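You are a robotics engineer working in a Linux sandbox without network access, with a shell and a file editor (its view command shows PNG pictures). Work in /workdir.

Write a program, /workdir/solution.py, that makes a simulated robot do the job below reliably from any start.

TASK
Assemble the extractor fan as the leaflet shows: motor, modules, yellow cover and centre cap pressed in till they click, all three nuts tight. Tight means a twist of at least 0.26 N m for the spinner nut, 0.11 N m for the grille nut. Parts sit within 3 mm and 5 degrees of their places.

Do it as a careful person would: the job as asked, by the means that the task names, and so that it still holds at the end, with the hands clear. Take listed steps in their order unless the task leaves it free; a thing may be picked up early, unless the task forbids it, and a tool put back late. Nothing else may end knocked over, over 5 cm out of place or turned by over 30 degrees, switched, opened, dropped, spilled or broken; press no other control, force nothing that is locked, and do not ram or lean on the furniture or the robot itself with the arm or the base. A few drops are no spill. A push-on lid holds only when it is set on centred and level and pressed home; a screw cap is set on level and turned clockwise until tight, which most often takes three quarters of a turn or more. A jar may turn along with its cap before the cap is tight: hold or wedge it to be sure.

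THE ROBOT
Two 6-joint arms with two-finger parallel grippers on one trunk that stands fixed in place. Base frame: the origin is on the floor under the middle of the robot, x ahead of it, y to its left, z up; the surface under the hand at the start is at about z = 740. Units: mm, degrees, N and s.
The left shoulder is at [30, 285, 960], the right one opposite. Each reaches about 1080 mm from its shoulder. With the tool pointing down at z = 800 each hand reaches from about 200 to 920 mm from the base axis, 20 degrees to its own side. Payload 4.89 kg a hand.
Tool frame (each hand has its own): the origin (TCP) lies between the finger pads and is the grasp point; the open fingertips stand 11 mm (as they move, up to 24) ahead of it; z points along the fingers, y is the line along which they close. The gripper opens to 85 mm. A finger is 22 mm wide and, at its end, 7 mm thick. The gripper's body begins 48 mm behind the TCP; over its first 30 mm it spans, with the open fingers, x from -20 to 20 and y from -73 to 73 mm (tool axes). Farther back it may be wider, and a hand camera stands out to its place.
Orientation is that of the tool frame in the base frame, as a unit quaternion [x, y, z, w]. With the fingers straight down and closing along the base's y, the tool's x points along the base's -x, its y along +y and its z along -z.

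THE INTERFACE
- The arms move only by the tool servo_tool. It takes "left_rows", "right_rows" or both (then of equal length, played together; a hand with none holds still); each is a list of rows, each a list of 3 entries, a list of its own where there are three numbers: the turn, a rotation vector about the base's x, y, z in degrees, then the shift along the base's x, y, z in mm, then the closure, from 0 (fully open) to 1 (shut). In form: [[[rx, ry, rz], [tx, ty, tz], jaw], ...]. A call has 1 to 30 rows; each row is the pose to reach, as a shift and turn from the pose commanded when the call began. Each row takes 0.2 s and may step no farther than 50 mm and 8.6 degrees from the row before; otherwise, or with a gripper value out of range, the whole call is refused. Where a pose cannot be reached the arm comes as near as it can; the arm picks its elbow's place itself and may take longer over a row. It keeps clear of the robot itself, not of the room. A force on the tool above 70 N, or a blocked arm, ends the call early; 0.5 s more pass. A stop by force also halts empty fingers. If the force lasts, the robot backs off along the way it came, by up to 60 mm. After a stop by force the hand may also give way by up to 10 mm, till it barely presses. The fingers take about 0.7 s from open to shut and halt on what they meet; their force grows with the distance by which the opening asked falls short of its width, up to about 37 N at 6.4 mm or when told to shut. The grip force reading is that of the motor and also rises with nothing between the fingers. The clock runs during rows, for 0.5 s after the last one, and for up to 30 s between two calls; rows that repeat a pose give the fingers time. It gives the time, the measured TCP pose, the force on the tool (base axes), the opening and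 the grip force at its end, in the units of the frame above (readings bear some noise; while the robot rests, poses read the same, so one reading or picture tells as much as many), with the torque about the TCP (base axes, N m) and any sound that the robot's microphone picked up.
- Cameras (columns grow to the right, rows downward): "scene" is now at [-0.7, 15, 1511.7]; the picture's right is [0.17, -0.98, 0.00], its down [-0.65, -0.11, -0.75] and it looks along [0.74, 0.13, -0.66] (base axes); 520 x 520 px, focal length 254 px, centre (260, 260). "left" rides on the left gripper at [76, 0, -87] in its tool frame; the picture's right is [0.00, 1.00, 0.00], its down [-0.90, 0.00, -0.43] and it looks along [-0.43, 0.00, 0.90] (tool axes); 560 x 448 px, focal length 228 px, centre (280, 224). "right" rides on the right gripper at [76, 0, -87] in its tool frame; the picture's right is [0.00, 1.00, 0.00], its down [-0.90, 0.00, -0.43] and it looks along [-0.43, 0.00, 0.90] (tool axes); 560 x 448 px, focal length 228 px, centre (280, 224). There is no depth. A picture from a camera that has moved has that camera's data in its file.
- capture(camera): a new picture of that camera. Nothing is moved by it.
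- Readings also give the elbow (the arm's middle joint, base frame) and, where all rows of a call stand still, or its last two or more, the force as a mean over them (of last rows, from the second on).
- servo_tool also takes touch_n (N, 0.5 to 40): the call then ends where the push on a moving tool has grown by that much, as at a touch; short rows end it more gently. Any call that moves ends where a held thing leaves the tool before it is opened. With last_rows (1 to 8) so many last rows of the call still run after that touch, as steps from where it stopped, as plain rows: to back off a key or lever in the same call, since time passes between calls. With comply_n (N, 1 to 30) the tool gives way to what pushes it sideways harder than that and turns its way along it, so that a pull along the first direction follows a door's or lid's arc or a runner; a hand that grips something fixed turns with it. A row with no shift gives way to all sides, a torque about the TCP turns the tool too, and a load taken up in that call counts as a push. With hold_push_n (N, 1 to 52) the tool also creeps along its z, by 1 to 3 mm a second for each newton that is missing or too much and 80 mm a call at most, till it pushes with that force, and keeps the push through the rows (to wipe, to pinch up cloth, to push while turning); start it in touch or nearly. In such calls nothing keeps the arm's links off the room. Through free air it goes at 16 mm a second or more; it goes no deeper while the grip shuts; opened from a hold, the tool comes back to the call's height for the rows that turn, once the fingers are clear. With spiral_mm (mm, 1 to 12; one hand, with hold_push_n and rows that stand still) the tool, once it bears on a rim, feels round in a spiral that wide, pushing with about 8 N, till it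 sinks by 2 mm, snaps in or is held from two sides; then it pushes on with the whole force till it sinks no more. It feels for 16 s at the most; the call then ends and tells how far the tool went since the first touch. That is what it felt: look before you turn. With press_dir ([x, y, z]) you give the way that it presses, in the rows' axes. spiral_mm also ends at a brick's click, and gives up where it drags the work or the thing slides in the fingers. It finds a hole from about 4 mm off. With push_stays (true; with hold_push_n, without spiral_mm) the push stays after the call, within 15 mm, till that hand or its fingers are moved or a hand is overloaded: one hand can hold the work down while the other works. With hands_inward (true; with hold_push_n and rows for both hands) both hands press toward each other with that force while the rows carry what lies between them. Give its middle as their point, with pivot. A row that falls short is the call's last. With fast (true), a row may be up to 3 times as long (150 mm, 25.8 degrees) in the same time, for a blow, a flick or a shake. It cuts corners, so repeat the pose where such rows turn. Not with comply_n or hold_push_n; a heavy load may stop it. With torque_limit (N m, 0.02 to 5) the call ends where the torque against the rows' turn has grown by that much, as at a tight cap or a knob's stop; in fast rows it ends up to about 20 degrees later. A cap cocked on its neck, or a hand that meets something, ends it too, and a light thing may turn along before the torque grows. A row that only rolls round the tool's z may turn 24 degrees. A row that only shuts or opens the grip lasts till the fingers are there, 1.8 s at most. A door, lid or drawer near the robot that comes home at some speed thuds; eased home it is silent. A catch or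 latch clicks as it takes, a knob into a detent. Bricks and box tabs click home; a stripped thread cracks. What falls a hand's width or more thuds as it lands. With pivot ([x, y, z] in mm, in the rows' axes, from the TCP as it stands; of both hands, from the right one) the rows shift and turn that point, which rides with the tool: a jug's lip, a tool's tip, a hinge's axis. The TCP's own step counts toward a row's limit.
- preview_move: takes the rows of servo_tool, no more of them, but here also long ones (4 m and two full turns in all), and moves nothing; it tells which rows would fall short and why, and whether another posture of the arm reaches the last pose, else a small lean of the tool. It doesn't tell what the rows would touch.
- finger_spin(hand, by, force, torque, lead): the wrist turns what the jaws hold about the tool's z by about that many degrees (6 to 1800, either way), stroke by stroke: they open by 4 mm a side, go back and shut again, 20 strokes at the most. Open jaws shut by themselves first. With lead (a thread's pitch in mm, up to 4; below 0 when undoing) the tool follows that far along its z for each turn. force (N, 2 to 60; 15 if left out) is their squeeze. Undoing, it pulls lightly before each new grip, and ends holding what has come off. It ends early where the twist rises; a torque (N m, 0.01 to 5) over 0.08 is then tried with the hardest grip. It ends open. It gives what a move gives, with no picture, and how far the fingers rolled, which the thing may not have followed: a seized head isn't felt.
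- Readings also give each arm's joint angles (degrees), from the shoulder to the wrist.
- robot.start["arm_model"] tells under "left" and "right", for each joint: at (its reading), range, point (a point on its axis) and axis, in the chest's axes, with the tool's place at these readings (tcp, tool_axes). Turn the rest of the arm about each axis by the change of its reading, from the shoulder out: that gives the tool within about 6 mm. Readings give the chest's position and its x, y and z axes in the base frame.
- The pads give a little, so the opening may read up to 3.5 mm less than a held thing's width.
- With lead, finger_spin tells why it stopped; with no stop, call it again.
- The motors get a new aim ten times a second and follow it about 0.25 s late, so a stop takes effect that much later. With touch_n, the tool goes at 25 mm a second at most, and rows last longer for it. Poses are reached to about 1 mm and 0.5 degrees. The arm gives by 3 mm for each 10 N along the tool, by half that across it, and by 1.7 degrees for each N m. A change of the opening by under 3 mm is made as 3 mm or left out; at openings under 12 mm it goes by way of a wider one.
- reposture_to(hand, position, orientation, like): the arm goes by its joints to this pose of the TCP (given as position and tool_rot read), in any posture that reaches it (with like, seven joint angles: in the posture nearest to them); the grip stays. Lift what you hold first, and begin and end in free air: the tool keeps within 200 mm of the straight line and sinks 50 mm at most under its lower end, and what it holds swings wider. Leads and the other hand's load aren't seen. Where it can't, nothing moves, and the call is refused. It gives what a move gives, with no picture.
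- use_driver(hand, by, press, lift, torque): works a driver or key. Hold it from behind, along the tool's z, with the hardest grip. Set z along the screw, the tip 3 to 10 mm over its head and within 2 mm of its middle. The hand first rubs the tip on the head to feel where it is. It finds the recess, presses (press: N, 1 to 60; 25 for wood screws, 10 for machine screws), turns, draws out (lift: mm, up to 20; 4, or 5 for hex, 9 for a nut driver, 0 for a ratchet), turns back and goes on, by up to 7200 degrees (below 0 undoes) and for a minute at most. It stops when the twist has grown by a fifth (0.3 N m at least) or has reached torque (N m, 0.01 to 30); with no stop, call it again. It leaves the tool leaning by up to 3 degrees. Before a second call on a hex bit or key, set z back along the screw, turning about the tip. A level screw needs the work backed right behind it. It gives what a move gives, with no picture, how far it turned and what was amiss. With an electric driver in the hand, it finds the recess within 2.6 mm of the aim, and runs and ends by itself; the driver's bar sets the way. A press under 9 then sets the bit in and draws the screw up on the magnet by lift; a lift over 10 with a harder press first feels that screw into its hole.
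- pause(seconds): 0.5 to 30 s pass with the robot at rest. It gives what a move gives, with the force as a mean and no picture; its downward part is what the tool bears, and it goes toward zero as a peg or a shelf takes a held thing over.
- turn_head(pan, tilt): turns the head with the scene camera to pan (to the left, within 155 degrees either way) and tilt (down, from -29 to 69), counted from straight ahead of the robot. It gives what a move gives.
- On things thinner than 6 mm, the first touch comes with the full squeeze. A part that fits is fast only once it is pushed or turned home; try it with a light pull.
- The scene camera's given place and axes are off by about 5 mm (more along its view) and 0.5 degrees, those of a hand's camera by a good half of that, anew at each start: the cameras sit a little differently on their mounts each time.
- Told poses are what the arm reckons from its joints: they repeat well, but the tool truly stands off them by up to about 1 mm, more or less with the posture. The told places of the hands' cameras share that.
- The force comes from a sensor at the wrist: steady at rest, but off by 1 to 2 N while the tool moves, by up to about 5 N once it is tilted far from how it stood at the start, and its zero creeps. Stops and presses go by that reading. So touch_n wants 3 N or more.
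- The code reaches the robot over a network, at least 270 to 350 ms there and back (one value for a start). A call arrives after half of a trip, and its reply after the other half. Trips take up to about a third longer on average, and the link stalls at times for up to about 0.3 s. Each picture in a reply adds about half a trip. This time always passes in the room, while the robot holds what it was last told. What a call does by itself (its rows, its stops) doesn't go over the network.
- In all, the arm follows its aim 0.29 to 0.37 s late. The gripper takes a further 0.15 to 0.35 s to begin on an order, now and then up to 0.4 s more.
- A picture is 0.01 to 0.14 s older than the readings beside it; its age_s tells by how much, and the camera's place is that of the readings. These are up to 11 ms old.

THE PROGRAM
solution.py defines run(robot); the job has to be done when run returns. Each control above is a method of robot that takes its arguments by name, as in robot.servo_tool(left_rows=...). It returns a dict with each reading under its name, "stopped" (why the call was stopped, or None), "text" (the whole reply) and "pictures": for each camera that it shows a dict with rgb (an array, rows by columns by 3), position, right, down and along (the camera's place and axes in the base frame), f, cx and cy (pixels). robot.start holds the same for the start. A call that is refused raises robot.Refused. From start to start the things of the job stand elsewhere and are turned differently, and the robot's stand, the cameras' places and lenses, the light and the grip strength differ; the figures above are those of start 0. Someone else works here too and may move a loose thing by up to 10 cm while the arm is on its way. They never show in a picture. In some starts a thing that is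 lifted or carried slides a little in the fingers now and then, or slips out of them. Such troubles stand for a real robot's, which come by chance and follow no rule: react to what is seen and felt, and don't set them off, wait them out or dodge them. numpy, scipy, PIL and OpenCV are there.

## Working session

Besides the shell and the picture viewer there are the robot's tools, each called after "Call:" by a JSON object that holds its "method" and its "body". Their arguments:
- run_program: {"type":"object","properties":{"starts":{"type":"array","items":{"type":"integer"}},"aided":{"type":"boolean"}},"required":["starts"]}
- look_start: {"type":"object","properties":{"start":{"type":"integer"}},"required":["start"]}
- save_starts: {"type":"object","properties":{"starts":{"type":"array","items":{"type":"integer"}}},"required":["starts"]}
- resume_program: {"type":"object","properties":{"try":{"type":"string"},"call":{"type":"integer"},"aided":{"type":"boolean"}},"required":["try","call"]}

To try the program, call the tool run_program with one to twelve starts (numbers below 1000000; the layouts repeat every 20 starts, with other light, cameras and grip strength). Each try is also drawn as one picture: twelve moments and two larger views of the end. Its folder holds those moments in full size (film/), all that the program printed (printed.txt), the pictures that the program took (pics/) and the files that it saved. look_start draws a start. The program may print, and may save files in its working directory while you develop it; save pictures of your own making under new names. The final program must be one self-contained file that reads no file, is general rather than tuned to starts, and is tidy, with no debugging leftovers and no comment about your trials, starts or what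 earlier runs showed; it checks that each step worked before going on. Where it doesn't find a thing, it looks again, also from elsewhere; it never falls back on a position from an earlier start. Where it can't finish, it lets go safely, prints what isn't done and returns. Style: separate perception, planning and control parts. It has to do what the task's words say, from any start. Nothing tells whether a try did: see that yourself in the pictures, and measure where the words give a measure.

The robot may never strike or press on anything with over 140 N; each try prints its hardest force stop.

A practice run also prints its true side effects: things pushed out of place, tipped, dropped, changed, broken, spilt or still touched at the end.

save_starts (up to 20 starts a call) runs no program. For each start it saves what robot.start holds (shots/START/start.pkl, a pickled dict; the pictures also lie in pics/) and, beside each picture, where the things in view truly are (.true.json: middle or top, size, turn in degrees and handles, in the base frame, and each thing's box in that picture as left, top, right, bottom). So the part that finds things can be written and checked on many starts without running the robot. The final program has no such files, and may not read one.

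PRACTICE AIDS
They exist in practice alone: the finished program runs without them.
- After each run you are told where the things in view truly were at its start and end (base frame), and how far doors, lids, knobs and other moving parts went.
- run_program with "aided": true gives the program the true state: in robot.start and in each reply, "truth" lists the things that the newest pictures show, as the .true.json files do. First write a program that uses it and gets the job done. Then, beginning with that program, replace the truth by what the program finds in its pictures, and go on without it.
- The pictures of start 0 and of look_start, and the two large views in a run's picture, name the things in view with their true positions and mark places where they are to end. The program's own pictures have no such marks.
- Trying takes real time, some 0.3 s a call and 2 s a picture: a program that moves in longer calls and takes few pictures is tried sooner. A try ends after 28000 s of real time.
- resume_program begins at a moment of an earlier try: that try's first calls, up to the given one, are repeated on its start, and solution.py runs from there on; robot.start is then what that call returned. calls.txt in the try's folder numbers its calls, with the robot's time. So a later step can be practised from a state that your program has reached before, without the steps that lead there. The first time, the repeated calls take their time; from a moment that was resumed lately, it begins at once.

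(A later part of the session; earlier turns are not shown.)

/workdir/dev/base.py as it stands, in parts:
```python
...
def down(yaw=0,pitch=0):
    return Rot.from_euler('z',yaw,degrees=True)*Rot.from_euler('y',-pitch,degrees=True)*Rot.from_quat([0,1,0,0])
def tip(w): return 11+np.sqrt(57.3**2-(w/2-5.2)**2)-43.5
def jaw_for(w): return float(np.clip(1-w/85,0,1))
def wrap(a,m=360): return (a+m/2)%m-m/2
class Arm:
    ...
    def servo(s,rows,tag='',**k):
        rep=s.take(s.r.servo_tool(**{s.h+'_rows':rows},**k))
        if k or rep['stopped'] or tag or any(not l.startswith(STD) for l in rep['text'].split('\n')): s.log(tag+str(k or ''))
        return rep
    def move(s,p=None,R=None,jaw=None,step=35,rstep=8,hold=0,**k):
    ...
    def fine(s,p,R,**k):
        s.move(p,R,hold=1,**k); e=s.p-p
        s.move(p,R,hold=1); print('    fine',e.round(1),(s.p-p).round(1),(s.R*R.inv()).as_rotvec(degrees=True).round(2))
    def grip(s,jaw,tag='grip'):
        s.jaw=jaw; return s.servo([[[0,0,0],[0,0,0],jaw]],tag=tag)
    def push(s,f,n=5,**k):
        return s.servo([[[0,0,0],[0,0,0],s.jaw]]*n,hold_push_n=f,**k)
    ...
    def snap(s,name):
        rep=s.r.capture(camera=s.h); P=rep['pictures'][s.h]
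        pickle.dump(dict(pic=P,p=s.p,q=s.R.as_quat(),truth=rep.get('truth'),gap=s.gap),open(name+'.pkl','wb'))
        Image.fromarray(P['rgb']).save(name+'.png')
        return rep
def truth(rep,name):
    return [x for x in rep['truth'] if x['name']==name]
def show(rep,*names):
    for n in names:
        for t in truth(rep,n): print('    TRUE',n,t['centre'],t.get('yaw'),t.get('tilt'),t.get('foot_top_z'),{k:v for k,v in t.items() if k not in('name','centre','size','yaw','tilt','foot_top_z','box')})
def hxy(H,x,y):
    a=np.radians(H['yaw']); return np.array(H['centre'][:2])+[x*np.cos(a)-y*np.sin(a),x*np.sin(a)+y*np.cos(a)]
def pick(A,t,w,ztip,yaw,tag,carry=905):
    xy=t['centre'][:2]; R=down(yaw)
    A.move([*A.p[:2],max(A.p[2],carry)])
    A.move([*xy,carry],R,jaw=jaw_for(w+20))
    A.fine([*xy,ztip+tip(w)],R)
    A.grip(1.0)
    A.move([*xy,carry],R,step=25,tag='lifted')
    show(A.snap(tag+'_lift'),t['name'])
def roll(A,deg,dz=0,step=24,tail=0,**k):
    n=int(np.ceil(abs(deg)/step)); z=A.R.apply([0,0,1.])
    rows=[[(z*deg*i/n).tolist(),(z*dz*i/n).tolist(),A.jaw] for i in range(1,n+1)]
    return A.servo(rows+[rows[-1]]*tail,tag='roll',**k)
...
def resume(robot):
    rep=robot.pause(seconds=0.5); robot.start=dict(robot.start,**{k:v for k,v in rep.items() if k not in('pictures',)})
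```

Call:
{"method": "resume_program", "body": {"try": "008_start3", "call": 77, "aided": true}}

```text
start 3: the program ran to its end; ended at 353 s after 30 calls; force stops 0; side effects: xf nose is still touched; picture: runs/010_start3/film.png
truly, at the start (base frame, mm): fan housing middle [580.0, 50.0, 802.0], turned -24.0 degrees; fan impeller middle [713.0, -233.0, 760.0], turned -92.0 degrees; motor capacitor middle [586.0, -360.0, 760.0], turned -92.0 degrees; insect screen middle [560.0, 320.0, 753.0], turned -90.0 degrees; front grille middle [725.0, 320.0, 778.0], turned -90.0 degrees; fan motor middle [720.0, -389.0, 782.0], turned -92.0 degrees; spinner nut middle [645.0, -397.0, 750.0], turned -92.0 degrees; timer module middle [601.0, -210.0, 756.0], turned -92.0 degrees; humidity sensor middle [606.0, -269.0, 756.0], turned -79.0 degrees; terminal cover middle [526.0, -223.0, 752.0], turned -92.0 degrees; grille nut middle [523.0, -313.0, 750.0], turned -92.0 degrees; grille nut middle [520.0, -388.0, 750.0], turned -92.0 degrees; centre cap middle [648.0, -322.0, 750.0], turned -92.0 degrees; module tray middle [628.0, -301.0, 745.0], turned -92.0 degrees; green parts tray middle [665.0, 320.0, 745.0], turned -90.0 degrees; yellow t-shirt middle [933.0, -405.0, 776.0], its own corners (two of the hem, then the upper outer ends) [[854.0, -410.0, 745.0], [926.0, -402.0, 745.0], [983.0, -504.0, 745.0], [878.0, -329.0, 745.0]], the middle of its top edge [1017.0, -428.0, 749.0], 21% lying open
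truly, at the end (base frame, mm): fan housing middle [579.0, 46.0, 802.0], turned -26.0 degrees; fan impeller middle [580.0, 47.0, 816.0], turned -159.0 degrees; insect screen middle [560.0, 320.0, 753.0], turned -90.0 degrees; front grille middle [725.0, 320.0, 778.0], turned -90.0 degrees; fan motor middle [579.0, 46.0, 804.0], turned -158.0 degrees; spinner nut middle [579.0, 46.0, 839.0], turned -175.0 degrees; timer module middle [601.0, -210.0, 756.0], turned -92.0 degrees; humidity sensor middle [606.0, -269.0, 756.0], turned -79.0 degrees; terminal cover middle [526.0, -223.0, 752.0], turned -92.0 degrees; grille nut middle [523.0, -313.0, 750.0], turned -92.0 degrees; centre cap middle [648.0, -322.0, 750.0], turned -92.0 degrees; green parts tray middle [665.0, 320.0, 745.0], turned -90.0 degrees; fan leaflet middle [944.0, -41.0, 873.0], turned -88.0 degrees; module tray middle [628.0, -301.0, 745.0], turned -92.0 degrees
, 47.0, 802.0]
t=292.2 roll{'torque_limit': 0.16} p=[580.9, 46.5, 859.5] yaw=165.4 F=[-0.6, -0.4, 0.8] T=[0.05, -0.01, -0.17] gap=21.8 gf=33.1 ['stopped in row 9 (right hand): the torque grew by the amount asked; the commanded pose is now the measured one']
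      nut -93.0 motor -96.0 rel 3.0 housing -24.0 [580.0, 47.0, 802.0]
t=297.1 roll{'torque_limit': 0.2} p=[580.8, 46.4, 859.6] yaw=163.2 F=[-0.3, -0.6, 0.5] T=[0.08, -0.02, -0.15] gap=21.8 gf=33.0 ['stopped in row 3 (right hand): the torque grew by the amount asked; the commanded pose is now the measured one']
      nut -95.0 motor -97.0 rel 2.0 housing -24.0 [580.0, 47.0, 802.0]
t=304.6 roll{'torque_limit': 0.24} p=[580.8, 46.4, 859.6] yaw=152.0 F=[0.0, 0.3, 0.4] T=[0.0, 0.07, -0.11] gap=21.8 gf=32.5 ['stopped in row 9 (right hand): the torque grew by the amount asked; the commanded pose is now the measured one']
      nut -105.0 motor -101.0 rel -4.0 housing -24.0 [580.0, 47.0, 802.0]
t=320.0 roll{'torque_limit': 0.28} p=[580.2, 46.3, 859.4] yaw=107.4 F=[-0.1, -0.2, 0.8] T=[0.06, -0.01, 0.09] gap=21.4 gf=32.8 
      nut -130.0 motor -121.0 rel -9.0 housing -24.0 [580.0, 46.0, 802.0]
t=328.4 roll{'torque_limit': 0.32} p=[580.4, 46.6, 859.4] yaw=91.5 F=[0.2, 0.3, 0.1] T=[-0.03, 0.05, -0.13] gap=21.4 gf=33.0 ['stopped in row 13 (right hand): the torque grew by the amount asked; the commanded pose is now the measured one']
      nut -145.0 motor -131.0 rel -14.0 housing -25.0 [580.0, 46.0, 802.0]
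t=342.7 roll{'torque_limit': 0.36} p=[580.7, 46.7, 859.4] yaw=47.0 F=[-0.4, 0.5, 0.8] T=[-0.04, -0.11, 0.08] gap=21.4 gf=33.3 
      nut -168.0 motor -152.0 rel -16.0 housing -25.0 [580.0, 46.0, 802.0]
t=346.0 grip p=[580.7, 46.7, 859.4] yaw=47.0 F=[-0.7, 0.2, 0.8] T=[-0.03, -0.09, -0.02] gap=21.4 gf=32.7 
t=349.0 roll p=[580.2, 46.6, 859.4] yaw=27.0 F=[0.2, 0.0, 0.4] T=[-0.02, -0.02, 0.19] gap=21.4 gf=32.8 
      nut -175.0 motor -158.0 rel -17.0 housing -26.0 [579.0, 46.0, 802.0]
t=350.5 pause p=[580.2, 46.6, 859.4] yaw=26.8 F=[0.0, 0.0, 0.7] T=[-0.04, -0.02, 0.06] gap=21.4 gf=33.1 
      nut -175.0 motor -158.0 rel -17.0 housing -26.0 [579.0, 46.0, 802.0]
t=351.9 pause p=[580.2, 46.6, 859.4] yaw=26.8 F=[0.0, 0.0, 0.6] T=[-0.04, -0.04, 0.07] gap=21.4 gf=32.7 
      nut -175.0 motor -158.0 rel -17.0 housing -26.0 [579.0, 46.0, 802.0]
t=353.3 pause p=[580.2, 46.6, 859.4] yaw=26.7 F=[0.0, 0.1, 0.7] T=[-0.06, -0.01, 0.06] gap=21.4 gf=32.6 
      nut -175.0 motor -158.0 rel -17.0 housing -26.0 [579.0, 46.0, 802.0]
```

```bash
cd /workdir; cut -c1-200 runs/010_start3/printed.txt
```

```text
t=277.4 roll{'torque_limit': 0.08} p=[581.0, 46.5, 859.3] yaw=-172.9 F=[0.7, 0.9, 0.3] T=[-0.26, 0.01, -0.07] gap=21.8 gf=32.9 ['stopped in row 5 (right hand): the torque grew by the amount asked; the
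      nut -71.0 motor -92.0 rel 21.0 housing -24.0 [580.0, 47.0, 802.0]
t=285.1 roll{'torque_limit': 0.12} p=[581.0, 46.6, 859.4] yaw=175.4 F=[-0.7, -0.3, 0.7] T=[0.04, -0.03, -0.08] gap=21.8 gf=33.0 ['stopped in row 9 (right hand): the torque grew by the amount asked; th
      nut -83.0 motor -94.0 rel 11.0 housing -24.0 [580.0, 47.0, 802.0]
t=292.2 roll{'torque_limit': 0.16} p=[580.9, 46.5, 859.5] yaw=165.4 F=[-0.6, -0.4, 0.8] T=[0.05, -0.01, -0.17] gap=21.8 gf=33.1 ['stopped in row 9 (right hand): the torque grew by the amount asked; th
      nut -93.0 motor -96.0 rel 3.0 housing -24.0 [580.0, 47.0, 802.0]
t=297.1 roll{'torque_limit': 0.2} p=[580.8, 46.4, 859.6] yaw=163.2 F=[-0.3, -0.6, 0.5] T=[0.08, -0.02, -0.15] gap=21.8 gf=33.0 ['stopped in row 3 (right hand): the torque grew by the amount asked; the
      nut -95.0 motor -97.0 rel 2.0 housing -24.0 [580.0, 47.0, 802.0]
t=304.6 roll{'torque_limit': 0.24} p=[580.8, 46.4, 859.6] yaw=152.0 F=[0.0, 0.3, 0.4] T=[0.0, 0.07, -0.11] gap=21.8 gf=32.5 ['stopped in row 9 (right hand): the torque grew by the amount asked; the co
      nut -105.0 motor -101.0 rel -4.0 housing -24.0 [580.0, 47.0, 802.0]
t=320.0 roll{'torque_limit': 0.28} p=[580.2, 46.3, 859.4] yaw=107.4 F=[-0.1, -0.2, 0.8] T=[0.06, -0.01, 0.09] gap=21.4 gf=32.8 
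      nut -130.0 motor -121.0 rel -9.0 housing -24.0 [580.0, 46.0, 802.0]
t=328.4 roll{'torque_limit': 0.32} p=[580.4, 46.6, 859.4] yaw=91.5 F=[0.2, 0.3, 0.1] T=[-0.03, 0.05, -0.13] gap=21.4 gf=33.0 ['stopped in row 13 (right hand): the torque grew by the amount asked; the 
      nut -145.0 motor -131.0 rel -14.0 housing -25.0 [580.0, 46.0, 802.0]
t=342.7 roll{'torque_limit': 0.36} p=[580.7, 46.7, 859.4] yaw=47.0 F=[-0.4, 0.5, 0.8] T=[-0.04, -0.11, 0.08] gap=21.4 gf=33.3 
      nut -168.0 motor -152.0 rel -16.0 housing -25.0 [580.0, 46.0, 802.0]
t=346.0 grip p=[580.7, 46.7, 859.4] yaw=47.0 F=[-0.7, 0.2, 0.8] T=[-0.03, -0.09, -0.02] gap=21.4 gf=32.7 
t=349.0 roll p=[580.2, 46.6, 859.4] yaw=27.0 F=[0.2, 0.0, 0.4] T=[-0.02, -0.02, 0.19] gap=21.4 gf=32.8 
      nut -175.0 motor -158.0 rel -17.0 housing -26.0 [579.0, 46.0, 802.0]
t=350.5 pause p=[580.2, 46.6, 859.4] yaw=26.8 F=[0.0, 0.0, 0.7] T=[-0.04, -0.02, 0.06] gap=21.4 gf=33.1 
      nut -175.0 motor -158.0 rel -17.0 housing -26.0 [579.0, 46.0, 802.0]
t=351.9 pause p=[580.2, 46.6, 859.4] yaw=26.8 F=[0.0, 0.0, 0.6] T=[-0.04, -0.04, 0.07] gap=21.4 gf=32.7 
      nut -175.0 motor -158.0 rel -17.0 housing -26.0 [579.0, 46.0, 802.0]
t=353.3 pause p=[580.2, 46.6, 859.4] yaw=26.7 F=[0.0, 0.1, 0.7] T=[-0.06, -0.01, 0.06] gap=21.4 gf=32.6 
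      nut -175.0 motor -158.0 rel -17.0 housing -26.0 [579.0, 46.0, 802.0]
```

```bash
cd /workdir; cat dev/base.py > solution.py; cat >> solution.py <<'E'
def rel(rep):
    n,m,h=[truth(rep,x)[0] for x in ('spinner nut','fan motor','fan housing')]
    print('      nut',n['yaw'],'motor',m['yaw'],'rel',wrap(n['yaw']-m['yaw']),'housing',h['yaw'],h['centre'])
def regrip(A,back,dz=0):
    A.grip(jaw_for(30),tag=''); roll(A,-back,dz); A.grip(1.0,tag='')
def run(robot):
    resume(robot)
    A=Arm(robot,'right')
    A.grip(1.0,tag='')
    rel(roll(A,60,0,step=6))
    rel(roll(A,60,0,step=12))
    rel(roll(A,72,0,step=24))
    regrip(A,190,1.8)
    rel(roll(A,45,0,step=3))
    rel(roll(A,60,0,step=6))
    rel(roll(A,60,0,step=12))
    for k in range(4):
        regrip(A,7)
        rel(roll(A,10,0,step=5))
    regrip(A,60,-4)
    for f in (10,15,20,25,30): A.push(f,n=3)
E
```

```text
(no output)
```

Call:
{"method": "resume_program", "body": {"try": "008_start3", "call": 77, "aided": true}}

```text
start 3: the program ran to its end; ended at 334 s after 35 calls; force stops 0; side effects: xf wheel is still touched; xf nose is still touched; picture: runs/011_start3/film.png
truly, at the start (base frame, mm): fan housing middle [580.0, 50.0, 802.0], turned -24.0 degrees; fan impeller middle [713.0, -233.0, 760.0], turned -92.0 degrees; motor capacitor middle [586.0, -360.0, 760.0], turned -92.0 degrees; insect screen middle [560.0, 320.0, 753.0], turned -90.0 degrees; front grille middle [725.0, 320.0, 778.0], turned -90.0 degrees; fan motor middle [720.0, -389.0, 782.0], turned -92.0 degrees; spinner nut middle [645.0, -397.0, 750.0], turned -92.0 degrees; timer module middle [601.0, -210.0, 756.0], turned -92.0 degrees; humidity sensor middle [606.0, -269.0, 756.0],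 turned -79.0 degrees; terminal cover middle [526.0, -223.0, 752.0], turned -92.0 degrees; grille nut middle [523.0, -313.0, 750.0], turned -92.0 degrees; grille nut middle [520.0, -388.0, 750.0], turned -92.0 degrees; centre cap middle [648.0, -322.0, 750.0], turned -92.0 degrees; module tray middle [628.0, -301.0, 745.0], turned -92.0 degrees; green parts tray middle [665.0, 320.0, 745.0], turned -90.0 degrees; yellow t-shirt middle [933.0, -405.0, 776.0], its own corners (two of the hem, then the upper outer ends) [[854.0, -410.0, 745.0], [926.0, -402.0, 745.0], [983.0, -504.0, 745.0], [878.0, -329.0, 745.0]], the middle of its top edge [1017.0, -428.0, 749.0], 21% lying open
truly, at the end (base frame, mm): fan housing middle [580.0, 46.0, 802.0], turned -31.0 degrees; fan impeller middle [581.0, 47.0, 816.0], turned -129.0 degrees; insect screen middle [560.0, 320.0, 753.0], turned -90.0 degrees; front grille middle [725.0, 320.0, 778.0], turned -90.0 degrees; fan motor middle [580.0, 46.0, 804.0], turned -129.0 degrees; spinner nut middle [580.0, 46.0, 839.0], turned -148.0 degrees; timer module middle [601.0, -210.0, 756.0], turned -92.0 degrees; humidity sensor middle [606.0, -269.0, 756.0], turned -79.0 degrees; terminal cover middle [526.0, -223.0, 752.0], turned -92.0 degrees; grille nut middle [523.0, -313.0, 750.0], turned -92.0 degrees; centre cap middle [648.0, -322.0, 750.0], turned -92.0 degrees; green parts tray middle [665.0, 320.0, 745.0], turned -90.0 degrees; fan leaflet middle [944.0, -41.0, 873.0], turned -88.0 degrees; module tray middle [628.0, -301.0, 745.0], turned -92.0 degrees
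, 47.0, 802.0]
t=285.7 roll p=[580.4, 46.9, 857.7] yaw=-168.7 F=[1.0, -0.1, 1.3] T=[0.01, 0.14, -0.01] gap=30.8 gf=0.0 
t=291.4 roll p=[580.9, 46.2, 857.5] yaw=146.0 F=[0.3, 1.0, 0.6] T=[-0.09, 0.07, 0.08] gap=21.4 gf=32.5 
      nut -131.0 motor -112.0 rel -19.0 housing -29.0 [581.0, 46.0, 802.0]
t=294.4 roll p=[581.1, 46.6, 857.3] yaw=86.4 F=[0.0, -0.4, 0.5] T=[-0.01, -0.12, 0.12] gap=21.8 gf=32.8 
      nut -137.0 motor -117.0 rel -20.0 housing -30.0 [581.0, 46.0, 802.0]
t=296.7 roll p=[581.0, 46.2, 857.1] yaw=26.3 F=[0.8, 0.1, 0.8] T=[-0.14, -0.02, 0.1] gap=21.8 gf=32.9 
      nut -141.0 motor -122.0 rel -19.0 housing -31.0 [580.0, 46.0, 802.0]
t=299.5 roll p=[581.1, 46.2, 857.1] yaw=33.1 F=[-0.5, -0.3, 0.6] T=[0.04, -0.07, 0.0] gap=30.0 gf=0.1 
t=302.5 roll p=[580.9, 46.2, 857.0] yaw=23.5 F=[-0.2, -0.6, 0.6] T=[0.08, -0.06, 0.13] gap=21.8 gf=33.1 
      nut -143.0 motor -123.0 rel -20.0 housing -31.0 [580.0, 46.0, 802.0]
t=305.4 roll p=[580.9, 46.0, 857.0] yaw=30.1 F=[0.0, -0.4, 0.9] T=[0.07, 0.01, 0.0] gap=30.0 gf=0.1 
t=308.5 roll p=[580.9, 46.1, 857.0] yaw=20.5 F=[-0.2, -0.2, 0.8] T=[-0.01, -0.05, 0.17] gap=21.8 gf=32.5 
      nut -145.0 motor -125.0 rel -20.0 housing -31.0 [580.0, 46.0, 802.0]
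t=311.4 roll p=[580.9, 46.2, 857.6] yaw=26.8 F=[-0.1, -0.1, 0.5] T=[0.0, 0.0, -0.01] gap=30.0 gf=0.0 
t=314.5 roll p=[581.0, 46.2, 857.4] yaw=17.2 F=[-0.8, -0.6, 1.5] T=[-0.08, -0.08, 0.13] gap=21.8 gf=32.8 
      nut -147.0 motor -127.0 rel -20.0 housing -31.0 [580.0, 46.0, 802.0]
t=317.5 roll p=[581.0, 46.2, 857.4] yaw=23.8 F=[-0.4, 0.0, 1.2] T=[0.0, -0.04, -0.01] gap=30.0 gf=0.1 
t=320.8 roll p=[580.7, 46.2, 857.4] yaw=14.2 F=[0.8, -0.4, 1.1] T=[-0.04, 0.12, 0.12] gap=21.8 gf=32.9 
      nut -148.0 motor -129.0 rel -19.0 housing -31.0 [580.0, 46.0, 802.0]
t=324.1 roll p=[580.5, 46.1, 861.4] yaw=74.1 F=[-0.4, 0.4, 0.4] T=[-0.05, -0.06, -0.01] gap=30.0 gf=0.0 
t=327.4 {'hold_push_n': 10} p=[580.3, 46.1, 861.6] yaw=74.1 F=[-1.8, -1.2, 10.2] T=[-0.08, 0.11, -0.03] gap=21.8 gf=32.7 
t=329.0 {'hold_push_n': 15} p=[580.4, 46.1, 861.5] yaw=74.1 F=[-3.5, -1.6, 14.8] T=[-0.09, 0.12, -0.03] gap=21.8 gf=33.0 
t=330.6 {'hold_push_n': 20} p=[580.4, 46.1, 861.4] yaw=74.1 F=[-4.9, -2.6, 19.5] T=[-0.12, 0.07, -0.04] gap=21.8 gf=32.7 
t=332.4 {'hold_push_n': 25} p=[580.5, 46.6, 858.3] yaw=74.1 F=[-4.5, -2.3, 20.5] T=[-0.03, 0.14, -0.03] gap=21.8 gf=32.8 
t=334.1 {'hold_push_n': 30} p=[580.7, 47.3, 856.5] yaw=74.1 F=[-4.9, -3.9, 27.7] T=[-0.2, 0.2, -0.03] gap=21.8 gf=33.3
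```

```bash
cd /workdir; cut -c1-200 runs/011_start3/printed.txt | head -16
```

```text
t=277.7 roll p=[581.0, 46.3, 859.3] yaw=133.3 F=[-0.2, -0.3, 1.4] T=[0.14, 0.01, 0.13] gap=21.4 gf=32.9 
      nut -105.0 motor -96.0 rel -9.0 housing -24.0 [580.0, 47.0, 802.0]
t=279.7 roll p=[580.9, 46.3, 859.0] yaw=73.2 F=[-1.0, -0.1, 0.3] T=[-0.04, -0.24, 0.12] gap=21.8 gf=32.2 
      nut -119.0 motor -102.0 rel -17.0 housing -27.0 [581.0, 47.0, 802.0]
t=281.4 roll p=[580.6, 46.7, 859.1] yaw=1.2 F=[-0.5, 0.0, 1.4] T=[0.03, -0.04, 0.07] gap=21.4 gf=33.0 
      nut -124.0 motor -106.0 rel -18.0 housing -29.0 [581.0, 47.0, 802.0]
t=285.7 roll p=[580.4, 46.9, 857.7] yaw=-168.7 F=[1.0, -0.1, 1.3] T=[0.01, 0.14, -0.01] gap=30.8 gf=0.0 
t=291.4 roll p=[580.9, 46.2, 857.5] yaw=146.0 F=[0.3, 1.0, 0.6] T=[-0.09, 0.07, 0.08] gap=21.4 gf=32.5 
      nut -131.0 motor -112.0 rel -19.0 housing -29.0 [581.0, 46.0, 802.0]
t=294.4 roll p=[581.1, 46.6, 857.3] yaw=86.4 F=[0.0, -0.4, 0.5] T=[-0.01, -0.12, 0.12] gap=21.8 gf=32.8 
      nut -137.0 motor -117.0 rel -20.0 housing -30.0 [581.0, 46.0, 802.0]
t=296.7 roll p=[581.0, 46.2, 857.1] yaw=26.3 F=[0.8, 0.1, 0.8] T=[-0.14, -0.02, 0.1] gap=21.8 gf=32.9 
      nut -141.0 motor -122.0 rel -19.0 housing -31.0 [580.0, 46.0, 802.0]
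t=299.5 roll p=[581.1, 46.2, 857.1] yaw=33.1 F=[-0.5, -0.3, 0.6] T=[0.04, -0.07, 0.0] gap=30.0 gf=0.1 
t=302.5 roll p=[580.9, 46.2, 857.0] yaw=23.5 F=[-0.2, -0.6, 0.6] T=[0.08, -0.06, 0.13] gap=21.8 gf=33.1 
      nut -143.0 motor -123.0 rel -20.0 housing -31.0 [580.0, 46.0, 802.0]
```

```bash
cd /workdir; cat dev/base.py > solution.py; cat >> solution.py <<'E'
def rel(rep):
    n,m,h=[truth(rep,x)[0] for x in ('spinner nut','fan motor','fan housing')]
    print('      nut',n['yaw'],'motor',m['yaw'],'rel',wrap(n['yaw']-m['yaw']),'housing',h['yaw'],h['centre'])
def run(robot):
    resume(robot)
    A=Arm(robot,'right')
    for T in (0.02,0.03,0.045): roll(A,20,0,step=4,torque_limit=T)
    roll(A,-30)
    A.grip(1.0,tag='')
    rel(roll(A,130,0,step=10))
    # closing while rolling
    A.grip(jaw_for(36),tag=''); roll(A,-120)
    for k in range(3):
        rows=[[[0,0,-10*i],[0,0,0],1.0] for i in range(1,9)]
        A.jaw=1.0; rel(A.servo(rows,tag='closing'))
        A.grip(jaw_for(36),tag='')
    roll(A,-240,-14)
    A.grip(jaw_for(18))
    A.push(20,n=4); A.push(45,n=4)
    rel(roll(A,40,0,step=4,hold_push_n=45))
    rel(roll(A,40,0,step=4,hold_push_n=45,torque_limit=0.33))
    rel(roll(A,40,0,step=8,hold_push_n=52))
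    A.snap('top')
E
```

```text
(no output)
```

Call:
{"method": "resume_program", "body": {"try": "008_start3", "call": 77, "aided": true}}

```text
start 3: the program ran to its end; ended at 323 s after 23 calls; force stops 0; side effects: xf nose is still touched; picture: runs/012_start3/film.png
truly, at the start (base frame, mm): fan housing middle [580.0, 50.0, 802.0], turned -24.0 degrees; fan impeller middle [713.0, -233.0, 760.0], turned -92.0 degrees; motor capacitor middle [586.0, -360.0, 760.0], turned -92.0 degrees; insect screen middle [560.0, 320.0, 753.0], turned -90.0 degrees; front grille middle [725.0, 320.0, 778.0], turned -90.0 degrees; fan motor middle [720.0, -389.0, 782.0], turned -92.0 degrees; spinner nut middle [645.0, -397.0, 750.0], turned -92.0 degrees; timer module middle [601.0, -210.0, 756.0], turned -92.0 degrees; humidity sensor middle [606.0, -269.0, 756.0], turned -79.0 degrees; terminal cover middle [526.0, -223.0, 752.0], turned -92.0 degrees; grille nut middle [523.0, -313.0, 750.0], turned -92.0 degrees; grille nut middle [520.0, -388.0, 750.0], turned -92.0 degrees; centre cap middle [648.0, -322.0, 750.0], turned -92.0 degrees; module tray middle [628.0, -301.0, 745.0], turned -92.0 degrees; green parts tray middle [665.0, 320.0, 745.0], turned -90.0 degrees; yellow t-shirt middle [933.0, -405.0, 776.0], its own corners (two of the hem, then the upper outer ends) [[854.0, -410.0, 745.0], [926.0, -402.0, 745.0], [983.0, -504.0, 745.0], [878.0, -329.0, 745.0]], the middle of its top edge [1017.0, -428.0, 749.0], 21% lying open
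truly, at the end (base frame, mm): fan housing middle [582.0, 49.0, 802.0], turned -27.0 degrees; fan impeller middle [582.0, 51.0, 816.0], turned -120.0 degrees; insect screen middle [560.0, 320.0, 753.0], turned -90.0 degrees; front grille middle [725.0, 320.0, 778.0], turned -90.0 degrees; fan motor middle [582.0, 49.0, 804.0], turned -120.0 degrees; spinner nut middle [582.0, 50.0, 839.0], turned -139.0 degrees; timer module middle [601.0, -210.0, 756.0], turned -92.0 degrees; humidity sensor middle [606.0, -269.0, 756.0], turned -79.0 degrees; terminal cover middle [526.0, -223.0, 752.0], turned -92.0 degrees; grille nut middle [523.0, -313.0, 750.0], turned -92.0 degrees; centre cap middle [648.0, -322.0, 750.0], turned -92.0 degrees; green parts tray middle [665.0, 320.0, 745.0], turned -90.0 degrees; fan leaflet middle [944.0, -41.0, 873.0], turned -88.0 degrees; module tray middle [628.0, -301.0, 745.0], turned -92.0 degrees
t=275.1 roll{'torque_limit': 0.02} p=[580.9, 46.6, 859.2] yaw=175.3 F=[0.3, 0.0, -0.1] T=[0.01, 0.04, 0.0] gap=31.6 gf=0.0 ['stopped in row 5 (right hand): the torque grew by the amount asked; the commanded pose is now the measured one']
t=277.1 roll{'torque_limit': 0.03} p=[581.0, 46.6, 859.1] yaw=155.6 F=[0.4, 0.2, 0.6] T=[-0.03, 0.06, 0.0] gap=31.6 gf=0.0 
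t=279.1 roll{'torque_limit': 0.045} p=[580.8, 46.7, 859.0] yaw=135.7 F=[0.4, 0.2, 0.9] T=[-0.03, 0.07, 0.0] gap=31.6 gf=0.1 
t=280.6 roll p=[580.9, 46.7, 859.1] yaw=165.6 F=[0.3, -0.5, 0.7] T=[0.07, 0.06, -0.01] gap=31.6 gf=0.1 
t=285.8 roll p=[581.1, 46.8, 858.9] yaw=35.7 F=[1.6, -0.1, 1.3] T=[0.03, 0.14, 0.16] gap=21.4 gf=32.5 
      nut -115.0 motor -98.0 rel -17.0 housing -24.0 [580.0, 47.0, 802.0]
t=289.6 roll p=[581.3, 46.8, 859.5] yaw=155.6 F=[0.1, 0.0, 0.5] T=[-0.01, 0.02, 0.0] gap=36.7 gf=0.1 
t=292.2 closing p=[580.7, 46.7, 859.4] yaw=75.7 F=[0.3, -0.2, 0.5] T=[0.01, 0.0, 0.15] gap=21.8 gf=32.7 
      nut -119.0 motor -102.0 rel -17.0 housing -25.0 [581.0, 47.0, 802.0]
t=296.4 closing p=[581.0, 46.8, 859.1] yaw=-4.1 F=[0.5, -0.7, 1.1] T=[0.12, 0.01, 0.12] gap=21.4 gf=32.8 
      nut -124.0 motor -106.0 rel -18.0 housing -25.0 [581.0, 47.0, 802.0]
t=300.7 closing p=[581.0, 46.8, 859.0] yaw=-84.1 F=[0.2, -0.3, 0.3] T=[0.01, -0.04, 0.22] gap=21.8 gf=32.6 
      nut -130.0 motor -112.0 rel -18.0 housing -27.0 [581.0, 47.0, 802.0]
t=305.6 roll p=[580.9, 46.7, 873.5] yaw=155.8 F=[0.2, -0.3, -0.5] T=[0.04, 0.02, -0.01] gap=35.9 gf=0.1 
t=307.2 grip p=[580.8, 46.6, 873.4] yaw=155.6 F=[0.2, -0.1, -0.4] T=[0.02, 0.02, -0.01] gap=17.9 gf=0.0 
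t=309.0 {'hold_push_n': 20} p=[581.6, 47.5, 866.8] yaw=155.6 F=[-1.7, -0.3, 19.4] T=[0.1, -0.02, 0.03] gap=19.1 gf=1.7 
t=311.5 {'hold_push_n': 45} p=[581.7, 47.7, 866.4] yaw=155.8 F=[-6.3, -1.5, 43.8] T=[-0.13, 0.19, -0.03] gap=21.1 gf=8.8 
t=315.5 roll{'hold_push_n': 45} p=[583.7, 44.2, 866.7] yaw=115.8 F=[-4.7, -14.2, 53.0] T=[-0.13, 0.26, 0.21] gap=16.4 gf=23.9 
      nut -133.0 motor -115.0 rel -18.0 housing -27.0 [581.0, 49.0, 802.0]
t=319.8 roll{'hold_push_n': 45, 'torque_limit': 0.33} p=[581.1, 45.2, 866.4] yaw=75.9 F=[-9.6, -10.8, 43.4] T=[0.06, 0.38, 0.12] gap=17.9 gf=7.3 
      nut -137.0 motor -118.0 rel -19.0 housing -27.0 [582.0, 49.0, 802.0]
t=322.1 roll{'hold_push_n': 52} p=[580.7, 48.1, 866.3] yaw=35.9 F=[-9.8, -4.6, 50.3] T=[0.22, 0.43, 0.13] gap=17.9 gf=7.0 
      nut -139.0 motor -120.0 rel -19.0 housing -27.0 [582.0, 49.0, 802.0]
```

```bash
cd /workdir; cut -c1-200 runs/012_start3/printed.txt | head -9
```

```text
t=275.1 roll{'torque_limit': 0.02} p=[580.9, 46.6, 859.2] yaw=175.3 F=[0.3, 0.0, -0.1] T=[0.01, 0.04, 0.0] gap=31.6 gf=0.0 ['stopped in row 5 (right hand): the torque grew by the amount asked; the com
t=277.1 roll{'torque_limit': 0.03} p=[581.0, 46.6, 859.1] yaw=155.6 F=[0.4, 0.2, 0.6] T=[-0.03, 0.06, 0.0] gap=31.6 gf=0.0 
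t=279.1 roll{'torque_limit': 0.045} p=[580.8, 46.7, 859.0] yaw=135.7 F=[0.4, 0.2, 0.9] T=[-0.03, 0.07, 0.0] gap=31.6 gf=0.1 
t=280.6 roll p=[580.9, 46.7, 859.1] yaw=165.6 F=[0.3, -0.5, 0.7] T=[0.07, 0.06, -0.01] gap=31.6 gf=0.1 
t=285.8 roll p=[581.1, 46.8, 858.9] yaw=35.7 F=[1.6, -0.1, 1.3] T=[0.03, 0.14, 0.16] gap=21.4 gf=32.5 
      nut -115.0 motor -98.0 rel -17.0 housing -24.0 [580.0, 47.0, 802.0]
t=289.6 roll p=[581.3, 46.8, 859.5] yaw=155.6 F=[0.1, 0.0, 0.5] T=[-0.01, 0.02, 0.0] gap=36.7 gf=0.1 
t=292.2 closing p=[580.7, 46.7, 859.4] yaw=75.7 F=[0.3, -0.2, 0.5] T=[0.01, 0.0, 0.15] gap=21.8 gf=32.7 
      nut -119.0 motor -102.0 rel -17.0 housing -25.0 [581.0, 47.0, 802.0]
```

```bash
cd /workdir
cat dev/base.py > solution.py; cat >> solution.py <<'E'
def housing(A,tag):
    return truth(A.snap(tag),'fan housing')[0]
def place(A,name,t,w,ztip,gyaw,loc,dyaw,zrim,zseat,height,tag,press=True):
    pick(A,t,w,ztip,gyaw,tag,905)
    H=HH[0]
    yaw=wrap(gyaw+H['yaw']+dyaw-t['yaw']); xy=hxy(H,*loc); off=ztip-744+tip(w)
    A.move([*xy,905],down(yaw)); rep=A.snap(tag+'_over'); H=HH[0]=truth(rep,'fan housing')[0]; xy=hxy(H,*loc); show(rep,name)
    A.fine([*xy,zrim+3+off],down(yaw))
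    rep=A.move([*xy,zseat+off-3],step=1.5,touch_n=4); show(rep,name); print('    depth left',A.p[2]-zseat-off)
    show(A.push(8),name); print('    depth left',A.p[2]-zseat-off)
    if press: show(A.push(16),name); print('    depth left',A.p[2]-zseat-off)
    A.snap(tag+'_in')
    A.grip(jaw_for(w+8)); A.move([*A.p[:2],zseat+height+tip(0)+8])
    if press:
        A.grip(1.0)
        for f in (10,20,30,40): show(A.push(f,n=3),name)
    A.move([*A.p[:2],925]); rep=A.snap(tag+'_after'); show(rep,name,'fan housing'); HH[0]=truth(rep,'fan housing')[0]
    for q in truth(rep,name):
        a=np.radians(HH[0]['yaw']); d=np.array(q['centre'][:2])-HH[0]['centre'][:2]; print('    local',(d[0]*np.cos(a)+d[1]*np.sin(a)).round(1),(-d[0]*np.sin(a)+d[1]*np.cos(a)).round(1))
HH=[None]
def T(n,x,y,a): return dict(name=n,centre=[x,y],yaw=a)
def run(robot):
    resume(robot)
    A=Arm(robot,'right')
    A.grip(1.0); roll(A,190,0,step=10); A.grip(jaw_for(32)); A.move(A.p+[0,0,70])
    HH[0]=housing(A,'h0')
    place(A,'humidity sensor',T('humidity sensor',606,-269,-79),22,755,11,(62,-64),-90,813,804,24,'sens')
    place(A,'timer module',T('timer module',601,-210,-92),22,755,-92,(-58,-66),180,813,804,24,'timer')
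    place(A,'motor capacitor',T('motor capacitor',586,-360,-92),22,762,0,(62,63),-45,817,804,32,'capa')
    place(A,'terminal cover',T('terminal cover',526,-223,-92),21,751.5,-92,(-45,70),180,819,804,17,'cover')
E
```

```text
(no output)
```

Call:
{"method": "resume_program", "body": {"try": "008_start3", "call": 77, "aided": true}}

```text
start 3: the program ran to its end; ended at 492 s after 119 calls; force stops 0; side effects: xf hood is still touched; picture: runs/013_start3/film.png
truly, at the start (base frame, mm): fan housing middle [580.0, 50.0, 802.0], turned -24.0 degrees; fan impeller middle [713.0, -233.0, 760.0], turned -92.0 degrees; motor capacitor middle [586.0, -360.0, 760.0], turned -92.0 degrees; insect screen middle [560.0, 320.0, 753.0], turned -90.0 degrees; front grille middle [725.0, 320.0, 778.0], turned -90.0 degrees; fan motor middle [720.0, -389.0, 782.0], turned -92.0 degrees; spinner nut middle [645.0, -397.0, 750.0], turned -92.0 degrees; timer module middle [601.0, -210.0, 756.0], turned -92.0 degrees; humidity sensor middle [606.0, -269.0, 756.0], turned -79.0 degrees; terminal cover middle [526.0, -223.0, 752.0], turned -92.0 degrees; grille nut middle [523.0, -313.0, 750.0], turned -92.0 degrees; grille nut middle [520.0, -388.0, 750.0], turned -92.0 degrees; centre cap middle [648.0, -322.0, 750.0], turned -92.0 degrees; module tray middle [628.0, -301.0, 745.0], turned -92.0 degrees; green parts tray middle [665.0, 320.0, 745.0], turned -90.0 degrees; yellow t-shirt middle [933.0, -405.0, 776.0], its own corners (two of the hem, then the upper outer ends) [[854.0, -410.0, 745.0], [926.0, -402.0, 745.0], [983.0, -504.0, 745.0], [878.0, -329.0, 745.0]], the middle of its top edge [1017.0, -428.0, 749.0], 21% lying open
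truly, at the end (base frame, mm): fan housing middle [583.0, 80.0, 802.0], turned -18.0 degrees; fan impeller middle [583.0, 81.0, 816.0], turned -95.0 degrees; motor capacitor middle [662.0, 122.0, 822.0], turned -70.0 degrees; insect screen middle [560.0, 323.0, 753.0], turned -90.0 degrees; front grille middle [725.0, 321.0, 778.0], turned -91.0 degrees; fan motor middle [583.0, 80.0, 804.0], turned -95.0 degrees; spinner nut middle [583.0, 80.0, 839.0], turned -112.0 degrees; timer module middle [443.0, -101.0, 752.0], turned 74.0 degrees; humidity sensor middle [621.0, 0.0, 818.0], turned -108.0 degrees; terminal cover middle [557.0, 48.0, 892.0], turned -144.0 degrees; grille nut middle [523.0, -313.0, 750.0], turned -92.0 degrees; grille nut middle [520.0, -388.0, 750.0], turned -92.0 degrees; centre cap middle [648.0, -322.0, 750.0], turned -92.0 degrees; green parts tray middle [665.0, 323.0, 745.0], turned -91.0 degrees; module tray middle [628.0, -301.0, 745.0], turned -92.0 degrees; fan leaflet middle [944.0, -41.0, 873.0], turned -88.0 degrees
2: joint 6 at its end (1 is at the shoulder); short by 4.0 mm and 1.0 degrees)']
t=470.1 {'touch_n': 4} p=[556.3, 36.5, 879.6] yaw=-145.1 F=[-0.2, -0.3, 0.6] T=[0.05, -0.03, 0.0] gap=20.7 gf=33.1 ['right hand out of reach, approached as far as the arm can: row 11 (row 11: joint 6 at its end (1 is at the shoulder); short by 4.0 mm and 1.0 degrees)']
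t=473.6 {'touch_n': 4} p=[558.1, 48.6, 874.5] yaw=-144.1 F=[-0.3, -0.6, 1.4] T=[0.09, -0.02, 0.0] gap=20.7 gf=32.8 ['right hand out of reach, approached as far as the arm can: row 11 (row 11: joint 6 at its end (1 is at the shoulder); short by 4.0 mm and 1.0 degrees)', "stopped in row 12 (right hand): the force on the tool changed by as much as was asked; the commanded pose now lies on the row's line, as far along as the tool got"]
    TRUE terminal cover [558.0, 49.0, 851.0] -144.0 2 [842.0, 860.0] {}
    depth left 38.44563995626628
t=475.6 {'hold_push_n': 8} p=[558.2, 48.3, 874.4] yaw=-144.1 F=[-2.0, -2.5, 7.4] T=[0.17, -0.05, 0.02] gap=20.7 gf=32.8 
    TRUE terminal cover [558.0, 49.0, 851.0] -144.0 2 [842.0, 860.0] {}
    depth left 38.345639956266254
t=477.6 {'hold_push_n': 16} p=[558.3, 48.3, 872.4] yaw=-144.1 F=[-3.3, -4.9, 14.0] T=[0.25, -0.02, 0.01] gap=20.7 gf=33.1 
    TRUE terminal cover [558.0, 49.0, 849.0] -144.0 4 [839.0, 860.0] {}
    depth left 36.345639956266254
t=480.9 grip p=[558.3, 48.2, 872.4] yaw=-144.0 F=[0.5, -0.6, 1.5] T=[0.08, 0.06, 0.0] gap=28.9 gf=0.0 
t=483.7 grip p=[560.6, 46.7, 856.3] yaw=-144.1 F=[0.2, -7.1, 21.5] T=[-0.4, -0.12, 0.01] gap=20.7 gf=32.9 
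t=485.3 {'hold_push_n': 10} p=[559.7, 47.3, 856.6] yaw=-144.1 F=[2.6, -2.9, 8.4] T=[-0.13, -0.14, 0.05] gap=20.7 gf=32.6 
    TRUE terminal cover [559.0, 47.0, 841.0] -144.0 3 [832.0, 850.0] {}
t=486.9 {'hold_push_n': 20} p=[559.6, 47.4, 856.4] yaw=-144.1 F=[0.6, -4.0, 18.9] T=[-0.31, -0.04, 0.0] gap=20.7 gf=33.0 
    TRUE terminal cover [559.0, 47.0, 841.0] -144.0 3 [832.0, 850.0] {}
t=488.6 {'hold_push_n': 30} p=[559.6, 47.5, 856.3] yaw=-144.1 F=[-1.7, -5.3, 29.5] T=[-0.45, 0.01, -0.01] gap=20.7 gf=32.4 
    TRUE terminal cover [559.0, 47.0, 841.0] -144.0 2 [832.0, 850.0] {}
t=490.2 {'hold_push_n': 40} p=[559.6, 47.6, 856.2] yaw=-144.1 F=[-3.6, -6.1, 40.3] T=[-0.69, 0.08, -0.04] gap=20.7 gf=32.9 
    TRUE terminal cover [559.0, 47.0, 841.0] -144.0 2 [832.0, 850.0] {}
    TRUE terminal cover [557.0, 48.0, 892.0] -144.0 3 [882.0, 901.0] {}
    TRUE fan housing [583.0, 80.0, 802.0] -18.0 0 [740.0, 864.0] {}
    local -14.8 -38.5
```

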